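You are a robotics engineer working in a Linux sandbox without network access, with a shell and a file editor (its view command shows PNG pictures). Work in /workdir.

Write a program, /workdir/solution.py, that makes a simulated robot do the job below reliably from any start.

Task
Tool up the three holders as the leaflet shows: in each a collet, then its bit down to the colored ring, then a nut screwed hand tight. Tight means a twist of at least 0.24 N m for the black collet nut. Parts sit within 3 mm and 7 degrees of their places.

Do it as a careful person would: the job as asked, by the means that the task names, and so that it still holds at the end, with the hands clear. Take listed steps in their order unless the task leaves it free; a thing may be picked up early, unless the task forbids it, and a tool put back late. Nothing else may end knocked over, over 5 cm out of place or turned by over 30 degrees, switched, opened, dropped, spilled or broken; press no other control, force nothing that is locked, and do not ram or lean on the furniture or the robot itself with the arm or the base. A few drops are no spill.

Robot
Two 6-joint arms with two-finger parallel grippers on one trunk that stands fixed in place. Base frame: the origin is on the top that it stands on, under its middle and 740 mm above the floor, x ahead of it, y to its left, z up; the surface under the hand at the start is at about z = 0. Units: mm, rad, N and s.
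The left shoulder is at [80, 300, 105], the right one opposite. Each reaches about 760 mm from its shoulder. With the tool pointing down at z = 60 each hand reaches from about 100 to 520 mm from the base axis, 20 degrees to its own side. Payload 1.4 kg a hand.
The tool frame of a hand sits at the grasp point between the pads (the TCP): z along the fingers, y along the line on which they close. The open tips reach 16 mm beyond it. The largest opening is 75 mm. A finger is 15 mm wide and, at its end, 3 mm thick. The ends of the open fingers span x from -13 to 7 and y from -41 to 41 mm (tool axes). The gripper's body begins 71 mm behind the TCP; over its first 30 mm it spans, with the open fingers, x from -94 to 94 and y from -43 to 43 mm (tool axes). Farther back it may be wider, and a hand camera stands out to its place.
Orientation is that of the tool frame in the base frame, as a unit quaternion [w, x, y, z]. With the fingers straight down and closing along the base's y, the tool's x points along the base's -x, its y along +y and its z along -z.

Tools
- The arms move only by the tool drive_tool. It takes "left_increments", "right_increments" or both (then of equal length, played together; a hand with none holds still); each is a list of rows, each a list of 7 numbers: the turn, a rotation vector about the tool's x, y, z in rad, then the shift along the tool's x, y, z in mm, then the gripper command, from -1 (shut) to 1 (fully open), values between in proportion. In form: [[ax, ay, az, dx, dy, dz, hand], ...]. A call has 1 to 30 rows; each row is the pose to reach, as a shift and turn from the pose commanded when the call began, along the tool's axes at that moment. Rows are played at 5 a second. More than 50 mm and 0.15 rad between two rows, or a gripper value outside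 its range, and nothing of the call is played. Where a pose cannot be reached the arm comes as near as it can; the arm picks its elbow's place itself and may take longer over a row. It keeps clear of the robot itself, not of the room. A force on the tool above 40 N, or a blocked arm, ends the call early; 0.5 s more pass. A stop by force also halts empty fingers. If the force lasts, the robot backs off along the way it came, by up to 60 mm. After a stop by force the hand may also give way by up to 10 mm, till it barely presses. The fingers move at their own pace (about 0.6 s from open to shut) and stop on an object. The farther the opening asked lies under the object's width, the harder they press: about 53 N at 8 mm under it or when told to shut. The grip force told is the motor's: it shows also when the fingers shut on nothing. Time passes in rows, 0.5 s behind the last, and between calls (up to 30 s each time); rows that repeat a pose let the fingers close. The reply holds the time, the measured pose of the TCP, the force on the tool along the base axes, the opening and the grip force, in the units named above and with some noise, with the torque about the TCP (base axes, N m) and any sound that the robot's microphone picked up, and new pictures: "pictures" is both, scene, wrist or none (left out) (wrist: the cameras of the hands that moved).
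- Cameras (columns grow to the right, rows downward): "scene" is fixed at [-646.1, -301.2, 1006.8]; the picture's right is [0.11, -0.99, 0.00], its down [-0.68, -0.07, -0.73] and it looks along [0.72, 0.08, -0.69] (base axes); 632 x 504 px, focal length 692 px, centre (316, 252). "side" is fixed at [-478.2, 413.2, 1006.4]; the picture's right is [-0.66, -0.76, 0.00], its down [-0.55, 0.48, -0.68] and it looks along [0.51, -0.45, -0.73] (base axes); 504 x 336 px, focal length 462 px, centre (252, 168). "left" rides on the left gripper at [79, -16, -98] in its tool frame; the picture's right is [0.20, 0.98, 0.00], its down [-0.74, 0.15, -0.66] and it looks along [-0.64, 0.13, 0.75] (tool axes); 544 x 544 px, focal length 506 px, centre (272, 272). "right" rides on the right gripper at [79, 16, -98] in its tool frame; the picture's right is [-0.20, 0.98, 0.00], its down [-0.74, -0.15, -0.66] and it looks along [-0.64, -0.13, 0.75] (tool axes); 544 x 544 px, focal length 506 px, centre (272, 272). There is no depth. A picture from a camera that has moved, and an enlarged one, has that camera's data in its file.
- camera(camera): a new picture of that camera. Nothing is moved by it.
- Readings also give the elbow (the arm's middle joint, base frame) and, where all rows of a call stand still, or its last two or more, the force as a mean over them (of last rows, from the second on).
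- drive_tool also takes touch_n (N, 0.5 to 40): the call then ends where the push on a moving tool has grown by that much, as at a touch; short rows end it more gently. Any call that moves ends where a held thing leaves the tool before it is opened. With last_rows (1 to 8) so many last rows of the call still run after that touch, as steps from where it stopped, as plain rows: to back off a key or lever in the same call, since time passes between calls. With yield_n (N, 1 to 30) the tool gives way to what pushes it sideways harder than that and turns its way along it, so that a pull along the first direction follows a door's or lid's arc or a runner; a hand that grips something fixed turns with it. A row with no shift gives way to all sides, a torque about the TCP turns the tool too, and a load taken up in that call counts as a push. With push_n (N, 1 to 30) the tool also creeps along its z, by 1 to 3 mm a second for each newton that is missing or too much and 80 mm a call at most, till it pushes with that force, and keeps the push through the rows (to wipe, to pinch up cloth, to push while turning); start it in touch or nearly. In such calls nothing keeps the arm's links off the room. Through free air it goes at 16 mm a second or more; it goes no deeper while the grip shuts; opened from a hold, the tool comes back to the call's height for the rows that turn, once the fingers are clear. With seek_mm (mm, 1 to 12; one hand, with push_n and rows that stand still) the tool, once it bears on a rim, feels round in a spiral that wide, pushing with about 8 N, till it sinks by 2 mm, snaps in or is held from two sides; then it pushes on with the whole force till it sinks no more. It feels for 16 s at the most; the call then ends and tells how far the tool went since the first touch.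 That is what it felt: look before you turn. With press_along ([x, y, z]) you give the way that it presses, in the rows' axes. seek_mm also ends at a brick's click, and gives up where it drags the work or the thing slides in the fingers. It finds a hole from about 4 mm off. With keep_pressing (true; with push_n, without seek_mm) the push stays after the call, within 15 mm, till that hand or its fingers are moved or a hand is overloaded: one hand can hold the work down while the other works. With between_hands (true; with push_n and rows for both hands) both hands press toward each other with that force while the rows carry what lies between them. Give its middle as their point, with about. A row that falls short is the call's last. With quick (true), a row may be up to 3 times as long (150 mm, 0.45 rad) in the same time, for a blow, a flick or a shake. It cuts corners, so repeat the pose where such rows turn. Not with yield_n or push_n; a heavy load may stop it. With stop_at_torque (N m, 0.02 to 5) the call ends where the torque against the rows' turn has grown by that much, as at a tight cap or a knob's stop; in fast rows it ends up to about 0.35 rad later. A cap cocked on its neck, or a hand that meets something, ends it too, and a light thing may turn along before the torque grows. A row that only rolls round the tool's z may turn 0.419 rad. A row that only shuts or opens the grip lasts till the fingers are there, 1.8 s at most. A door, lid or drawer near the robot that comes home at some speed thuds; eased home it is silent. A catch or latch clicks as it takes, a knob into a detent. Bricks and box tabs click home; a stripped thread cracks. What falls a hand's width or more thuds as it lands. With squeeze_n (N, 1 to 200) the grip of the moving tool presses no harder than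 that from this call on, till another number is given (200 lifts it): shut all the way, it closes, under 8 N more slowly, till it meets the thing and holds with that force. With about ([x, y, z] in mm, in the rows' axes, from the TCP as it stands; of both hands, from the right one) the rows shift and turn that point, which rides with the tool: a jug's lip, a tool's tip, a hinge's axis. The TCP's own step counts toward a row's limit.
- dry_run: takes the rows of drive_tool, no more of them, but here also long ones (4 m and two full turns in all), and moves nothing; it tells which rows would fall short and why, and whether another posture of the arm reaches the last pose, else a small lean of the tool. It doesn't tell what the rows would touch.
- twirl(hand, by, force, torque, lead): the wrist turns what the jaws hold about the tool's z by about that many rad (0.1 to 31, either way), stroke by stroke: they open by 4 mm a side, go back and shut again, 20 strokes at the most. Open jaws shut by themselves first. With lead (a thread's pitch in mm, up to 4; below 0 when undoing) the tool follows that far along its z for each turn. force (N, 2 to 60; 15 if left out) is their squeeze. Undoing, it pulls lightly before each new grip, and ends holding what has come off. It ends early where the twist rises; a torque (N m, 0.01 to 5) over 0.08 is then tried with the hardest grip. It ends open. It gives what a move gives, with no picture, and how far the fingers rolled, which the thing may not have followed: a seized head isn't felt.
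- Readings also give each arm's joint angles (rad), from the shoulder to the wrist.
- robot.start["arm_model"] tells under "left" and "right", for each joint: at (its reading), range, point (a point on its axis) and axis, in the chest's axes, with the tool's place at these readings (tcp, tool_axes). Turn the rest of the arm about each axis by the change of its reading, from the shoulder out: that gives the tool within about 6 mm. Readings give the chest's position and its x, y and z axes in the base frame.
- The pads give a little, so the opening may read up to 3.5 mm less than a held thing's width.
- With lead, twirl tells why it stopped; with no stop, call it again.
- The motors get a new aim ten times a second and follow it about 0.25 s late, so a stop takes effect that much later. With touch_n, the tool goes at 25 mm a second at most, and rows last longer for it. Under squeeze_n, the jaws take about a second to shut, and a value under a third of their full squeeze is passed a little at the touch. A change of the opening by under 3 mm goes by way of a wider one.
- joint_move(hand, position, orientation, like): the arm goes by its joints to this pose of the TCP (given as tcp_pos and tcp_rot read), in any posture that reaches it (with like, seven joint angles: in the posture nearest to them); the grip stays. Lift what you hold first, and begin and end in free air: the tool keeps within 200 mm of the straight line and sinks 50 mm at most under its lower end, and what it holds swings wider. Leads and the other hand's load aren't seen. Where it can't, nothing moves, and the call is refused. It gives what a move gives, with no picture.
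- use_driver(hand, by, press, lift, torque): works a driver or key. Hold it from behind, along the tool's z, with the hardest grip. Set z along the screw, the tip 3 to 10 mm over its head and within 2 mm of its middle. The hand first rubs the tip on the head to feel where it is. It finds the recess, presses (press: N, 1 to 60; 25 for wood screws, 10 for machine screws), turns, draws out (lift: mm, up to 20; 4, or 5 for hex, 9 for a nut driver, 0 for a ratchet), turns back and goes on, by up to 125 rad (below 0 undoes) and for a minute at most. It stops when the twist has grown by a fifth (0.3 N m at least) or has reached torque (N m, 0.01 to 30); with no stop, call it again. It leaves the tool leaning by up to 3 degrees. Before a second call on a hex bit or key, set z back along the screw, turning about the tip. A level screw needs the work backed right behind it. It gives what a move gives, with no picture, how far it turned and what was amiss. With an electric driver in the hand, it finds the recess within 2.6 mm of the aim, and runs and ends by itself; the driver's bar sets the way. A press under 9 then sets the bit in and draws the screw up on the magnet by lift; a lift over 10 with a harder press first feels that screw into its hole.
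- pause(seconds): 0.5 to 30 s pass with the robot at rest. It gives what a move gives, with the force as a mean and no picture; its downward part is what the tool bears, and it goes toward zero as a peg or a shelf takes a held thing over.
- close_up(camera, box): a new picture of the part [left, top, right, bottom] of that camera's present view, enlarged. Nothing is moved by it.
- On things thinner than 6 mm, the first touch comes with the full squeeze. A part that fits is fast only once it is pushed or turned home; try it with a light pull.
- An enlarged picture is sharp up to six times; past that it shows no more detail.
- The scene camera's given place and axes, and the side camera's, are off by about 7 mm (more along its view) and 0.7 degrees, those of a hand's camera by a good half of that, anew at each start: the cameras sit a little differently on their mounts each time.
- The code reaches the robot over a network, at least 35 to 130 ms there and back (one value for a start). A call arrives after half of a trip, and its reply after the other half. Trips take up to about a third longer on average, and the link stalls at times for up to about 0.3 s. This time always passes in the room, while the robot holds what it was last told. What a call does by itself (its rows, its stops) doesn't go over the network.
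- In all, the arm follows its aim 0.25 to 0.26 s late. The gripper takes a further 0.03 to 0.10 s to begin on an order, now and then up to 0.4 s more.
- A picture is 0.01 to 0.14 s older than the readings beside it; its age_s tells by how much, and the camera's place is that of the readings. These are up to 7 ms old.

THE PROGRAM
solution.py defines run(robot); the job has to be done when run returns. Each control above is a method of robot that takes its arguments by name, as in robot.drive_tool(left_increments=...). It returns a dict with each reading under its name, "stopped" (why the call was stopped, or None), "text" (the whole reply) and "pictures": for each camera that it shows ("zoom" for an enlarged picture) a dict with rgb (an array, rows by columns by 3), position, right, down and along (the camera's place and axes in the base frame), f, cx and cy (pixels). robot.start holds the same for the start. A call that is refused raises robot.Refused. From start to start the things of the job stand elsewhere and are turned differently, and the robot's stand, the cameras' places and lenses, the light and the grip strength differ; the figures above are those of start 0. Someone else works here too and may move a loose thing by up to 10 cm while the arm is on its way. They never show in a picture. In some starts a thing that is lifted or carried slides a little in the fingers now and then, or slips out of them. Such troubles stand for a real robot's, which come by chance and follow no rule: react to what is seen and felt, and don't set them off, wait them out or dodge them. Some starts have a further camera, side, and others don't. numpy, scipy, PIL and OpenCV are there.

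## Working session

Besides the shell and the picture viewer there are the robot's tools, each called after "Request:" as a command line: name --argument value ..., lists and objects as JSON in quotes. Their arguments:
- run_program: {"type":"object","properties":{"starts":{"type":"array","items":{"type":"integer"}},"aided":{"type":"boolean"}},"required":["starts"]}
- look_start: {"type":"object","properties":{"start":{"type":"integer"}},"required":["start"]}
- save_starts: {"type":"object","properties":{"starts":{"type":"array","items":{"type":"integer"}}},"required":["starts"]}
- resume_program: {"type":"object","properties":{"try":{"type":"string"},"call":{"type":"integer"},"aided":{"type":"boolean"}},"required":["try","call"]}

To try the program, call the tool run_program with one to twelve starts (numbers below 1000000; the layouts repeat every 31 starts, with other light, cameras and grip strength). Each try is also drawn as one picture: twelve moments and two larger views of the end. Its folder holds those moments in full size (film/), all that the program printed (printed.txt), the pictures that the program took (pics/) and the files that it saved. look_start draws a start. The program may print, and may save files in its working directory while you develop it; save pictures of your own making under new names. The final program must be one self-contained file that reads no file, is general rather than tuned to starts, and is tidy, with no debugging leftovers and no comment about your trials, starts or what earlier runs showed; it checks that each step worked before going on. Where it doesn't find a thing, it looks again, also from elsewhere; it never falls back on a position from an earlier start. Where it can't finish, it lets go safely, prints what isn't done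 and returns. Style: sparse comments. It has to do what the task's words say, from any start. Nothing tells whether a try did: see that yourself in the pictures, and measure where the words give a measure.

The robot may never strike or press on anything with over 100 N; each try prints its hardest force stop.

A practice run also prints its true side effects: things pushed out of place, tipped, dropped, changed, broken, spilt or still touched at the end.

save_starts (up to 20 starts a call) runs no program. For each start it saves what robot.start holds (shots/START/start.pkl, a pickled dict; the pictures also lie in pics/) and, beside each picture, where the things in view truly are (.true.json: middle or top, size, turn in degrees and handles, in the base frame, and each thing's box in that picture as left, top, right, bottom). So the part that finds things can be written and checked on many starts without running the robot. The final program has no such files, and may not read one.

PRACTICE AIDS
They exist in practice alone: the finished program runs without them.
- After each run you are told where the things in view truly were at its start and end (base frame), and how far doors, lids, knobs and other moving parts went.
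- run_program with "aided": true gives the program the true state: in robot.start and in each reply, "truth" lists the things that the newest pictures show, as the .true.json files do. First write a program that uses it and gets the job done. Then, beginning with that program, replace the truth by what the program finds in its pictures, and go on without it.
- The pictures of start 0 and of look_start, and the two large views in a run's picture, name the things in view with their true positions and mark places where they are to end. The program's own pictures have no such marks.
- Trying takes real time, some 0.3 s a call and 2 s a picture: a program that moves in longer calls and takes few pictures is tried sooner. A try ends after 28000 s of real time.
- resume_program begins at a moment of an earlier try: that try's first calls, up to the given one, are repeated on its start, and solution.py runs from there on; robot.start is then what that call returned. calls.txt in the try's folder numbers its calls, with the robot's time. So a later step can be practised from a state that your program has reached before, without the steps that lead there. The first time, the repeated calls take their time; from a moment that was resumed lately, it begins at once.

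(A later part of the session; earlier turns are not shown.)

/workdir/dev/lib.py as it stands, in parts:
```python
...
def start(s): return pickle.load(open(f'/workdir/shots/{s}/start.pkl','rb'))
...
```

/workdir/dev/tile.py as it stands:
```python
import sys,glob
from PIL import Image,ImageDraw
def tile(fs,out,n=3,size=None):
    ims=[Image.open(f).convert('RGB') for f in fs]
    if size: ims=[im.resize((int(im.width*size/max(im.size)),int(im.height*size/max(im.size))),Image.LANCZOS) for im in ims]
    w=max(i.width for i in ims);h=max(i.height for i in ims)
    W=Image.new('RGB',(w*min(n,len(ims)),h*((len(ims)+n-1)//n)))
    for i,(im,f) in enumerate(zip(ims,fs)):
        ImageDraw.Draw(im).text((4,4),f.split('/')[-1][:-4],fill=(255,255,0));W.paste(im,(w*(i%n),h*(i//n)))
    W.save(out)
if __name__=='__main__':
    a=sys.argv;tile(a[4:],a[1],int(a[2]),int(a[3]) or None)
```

View /workdir/v/a.png

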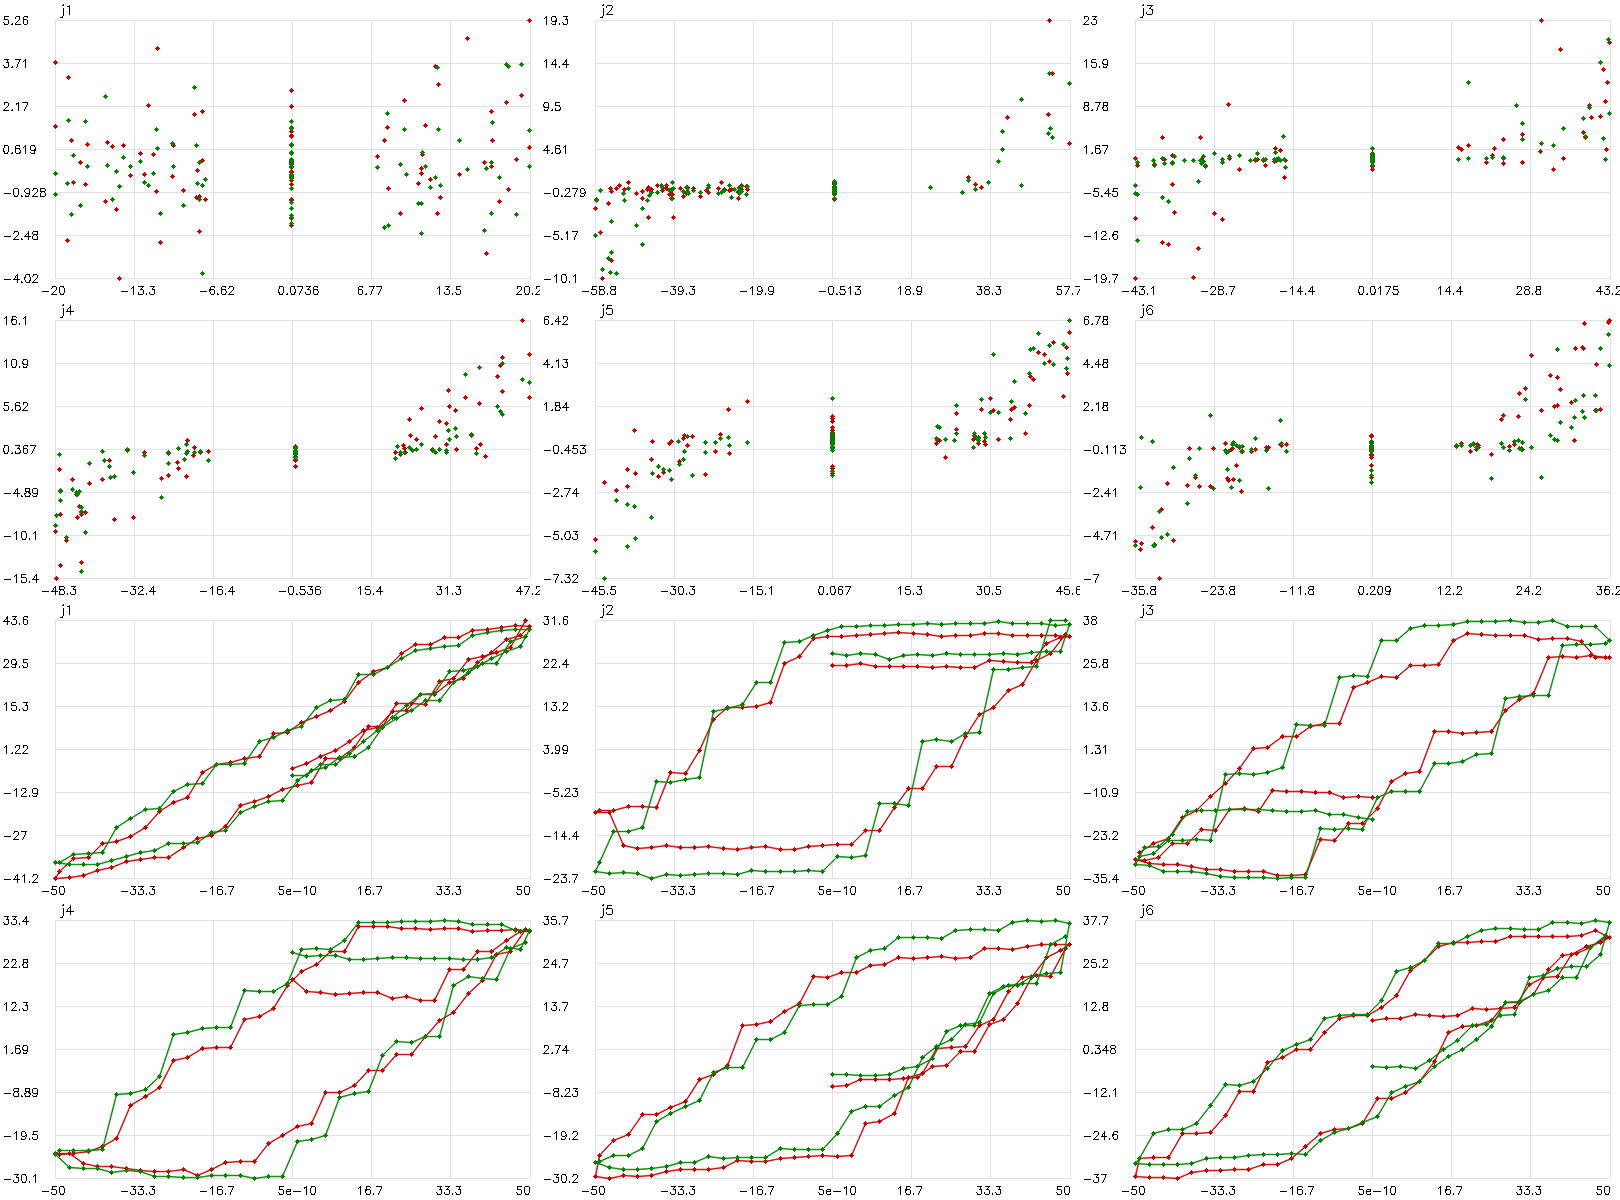

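```bash
cd /workdir; python3 dev/tile.py v/a.png 4 500 shots/{1,3,6,7,8,9,10,11,12,13,14,15,16,17,18,19}/pics/000_scene.png; python3 -c "
import pickle,numpy as np
for s in [0,1,3,6,7,8,9,10,11,12,13,14,15,16,17,18,19,20,21,22,23,24,25,26,27,28,29,30,31,32]:
    S=pickle.load(open(f'shots/{s}/start.pkl','rb'));P=S['pictures']
    print(s,np.round(P['scene']['position']),round(P['scene']['f']),np.round(P['side']['position']),round(P['side']['f']),S['left_tcp_pos'],S['right_tcp_pos'])
"
```

```text
0 [-646. -301. 1007.] 692 [-478.  413. 1006.] 462 [308.9, 292.9, 178.0] [399.9, -293.0, 123.6]
1 [-401. -134.  636.] 662 [235. 398. 831.] 312 [388.6, 219.7, 125.6] [399.2, -292.4, 122.9]
3 [-845.  470. 1117.] 692 [-310.  164.  689.] 431 [388.9, 219.0, 139.4] [399.5, -292.1, 122.6]
6 [ 907. -264.  999.] 590 [-256.   71.  999.] 408 [239.7, 461.4, 116.0] [399.2, -292.5, 122.7]
7 [ 59. 338. 898.] 638 [-648.   89. 1504.] 462 [309.0, 292.6, 132.8] [400.6, -292.6, 123.0]
8 [-515.  395.  850.] 692 [-1023.    42.  1048.] 462 [399.1, 291.5, 114.7] [400.1, -293.2, 122.1]
9 [-778.   87. 1496.] 692 [ 460. -951. 1190.] 462 [295.8, 372.9, 125.5] [399.9, -292.3, 122.2]
10 [ 615. -600.  819.] 570 [-371.  362. 1074.] 462 [390.6, 218.7, 128.8] [400.0, -293.5, 123.2]
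11 [-64. 271. 823.] 576 [-523. -118. 1074.] 462 [390.3, 218.1, 122.4] [399.4, -293.1, 123.0]
12 [1070. -139.  766.] 488 [-378.  228. 1116.] 462 [295.7, 373.7, 121.4] [399.3, -293.2, 122.0]
13 [-1058.   172.  1087.] 692 [  472. -1309.   877.] 462 [309.6, 292.6, 179.0] [399.8, -291.8, 123.6]
14 [-178.  278.  817.] 652 [ 356. -903.  730.] 462 [308.1, 293.5, 123.3] [398.7, -292.8, 122.6]
15 [ 958. -357.  830.] 521 [-151. -150.  891.] 391 [399.3, 292.1, 118.0] [398.6, -293.3, 123.4]
16 [ 957. -481.  705.] 569 [-170. -353.  705.] 449 [389.2, 218.6, 125.6] [398.8, -292.7, 122.7]
17 [-944. -304. 1122.] 692 [-339. -228.  686.] 462 [388.1, 217.0, 116.3] [399.3, -291.7, 123.0]
18 [1050. -676.  733.] 544 [ -23. -272. 1410.] 462 [307.3, 293.3, 144.0] [400.4, -292.8, 122.5]
19 [ 933. -281.  996.] 555 [-779.   57.  845.] 462 [387.6, 219.3, 150.4] [399.4, -292.3, 123.3]
20 [-989.  215. 1228.] 692 [-303.  328.  761.] 372 [307.2, 292.7, 124.9] [400.2, -293.2, 121.8]
21 [-921. -117. 1347.] 692 [1168. -535. 1081.] 462 [399.1, 292.5, 107.8] [398.7, -292.6, 122.0]
22 [ 841. -251.  912.] 550 [   9. -268. 1003.] 437 [389.5, 216.6, 110.9] [399.4, -292.1, 130.9]
23 [-1110.  -140.  1080.] 692 [-314. -153.  870.] 457 [307.9, 292.6, 144.3] [399.0, -291.6, 122.9]
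24 [-297.  434. 1067.] 692 [  466. -1135.  1067.] 462 [399.1, 291.7, 115.8] [398.4, -292.0, 122.6]
25 [ 943. -377.  873.] 528 [-1020.  -185.  1260.] 462 [308.1, 293.2, 125.6] [399.4, -292.2, 125.4]
26 [ 493. -827.  835.] 587 [-201. -137.  894.] 462 [388.8, 218.7, 134.1] [163.0, -534.5, 122.0]
27 [1184. -553. 1140.] 692 [ 673. -948. 1198.] 457 [398.8, 292.4, 117.0] [400.0, -293.3, 123.1]
28 [1273. -688. 1049.] 692 [-866.  331. 1308.] 462 [308.0, 292.9, 119.9] [399.0, -292.6, 124.6]
29 [ -78.  583. 1020.] 692 [-1082.   299.   721.] 462 [387.6, 218.2, 131.6] [400.2, -292.2, 122.7]
30 [-339. -294.  743.] 688 [-364.  856. 1224.] 462 [389.0, 217.2, 131.8] [400.2, -293.5, 122.3]
31 [-110.  221.  916.] 494 [-463. -188. 1193.] 462 [309.2, 292.9, 179.0] [399.5, -292.8, 123.1]
32 [-490. -200. 1103.] 692 [187. 360. 854.] 384 [388.5, 219.8, 125.5] [399.6, -292.4, 122.7]
```

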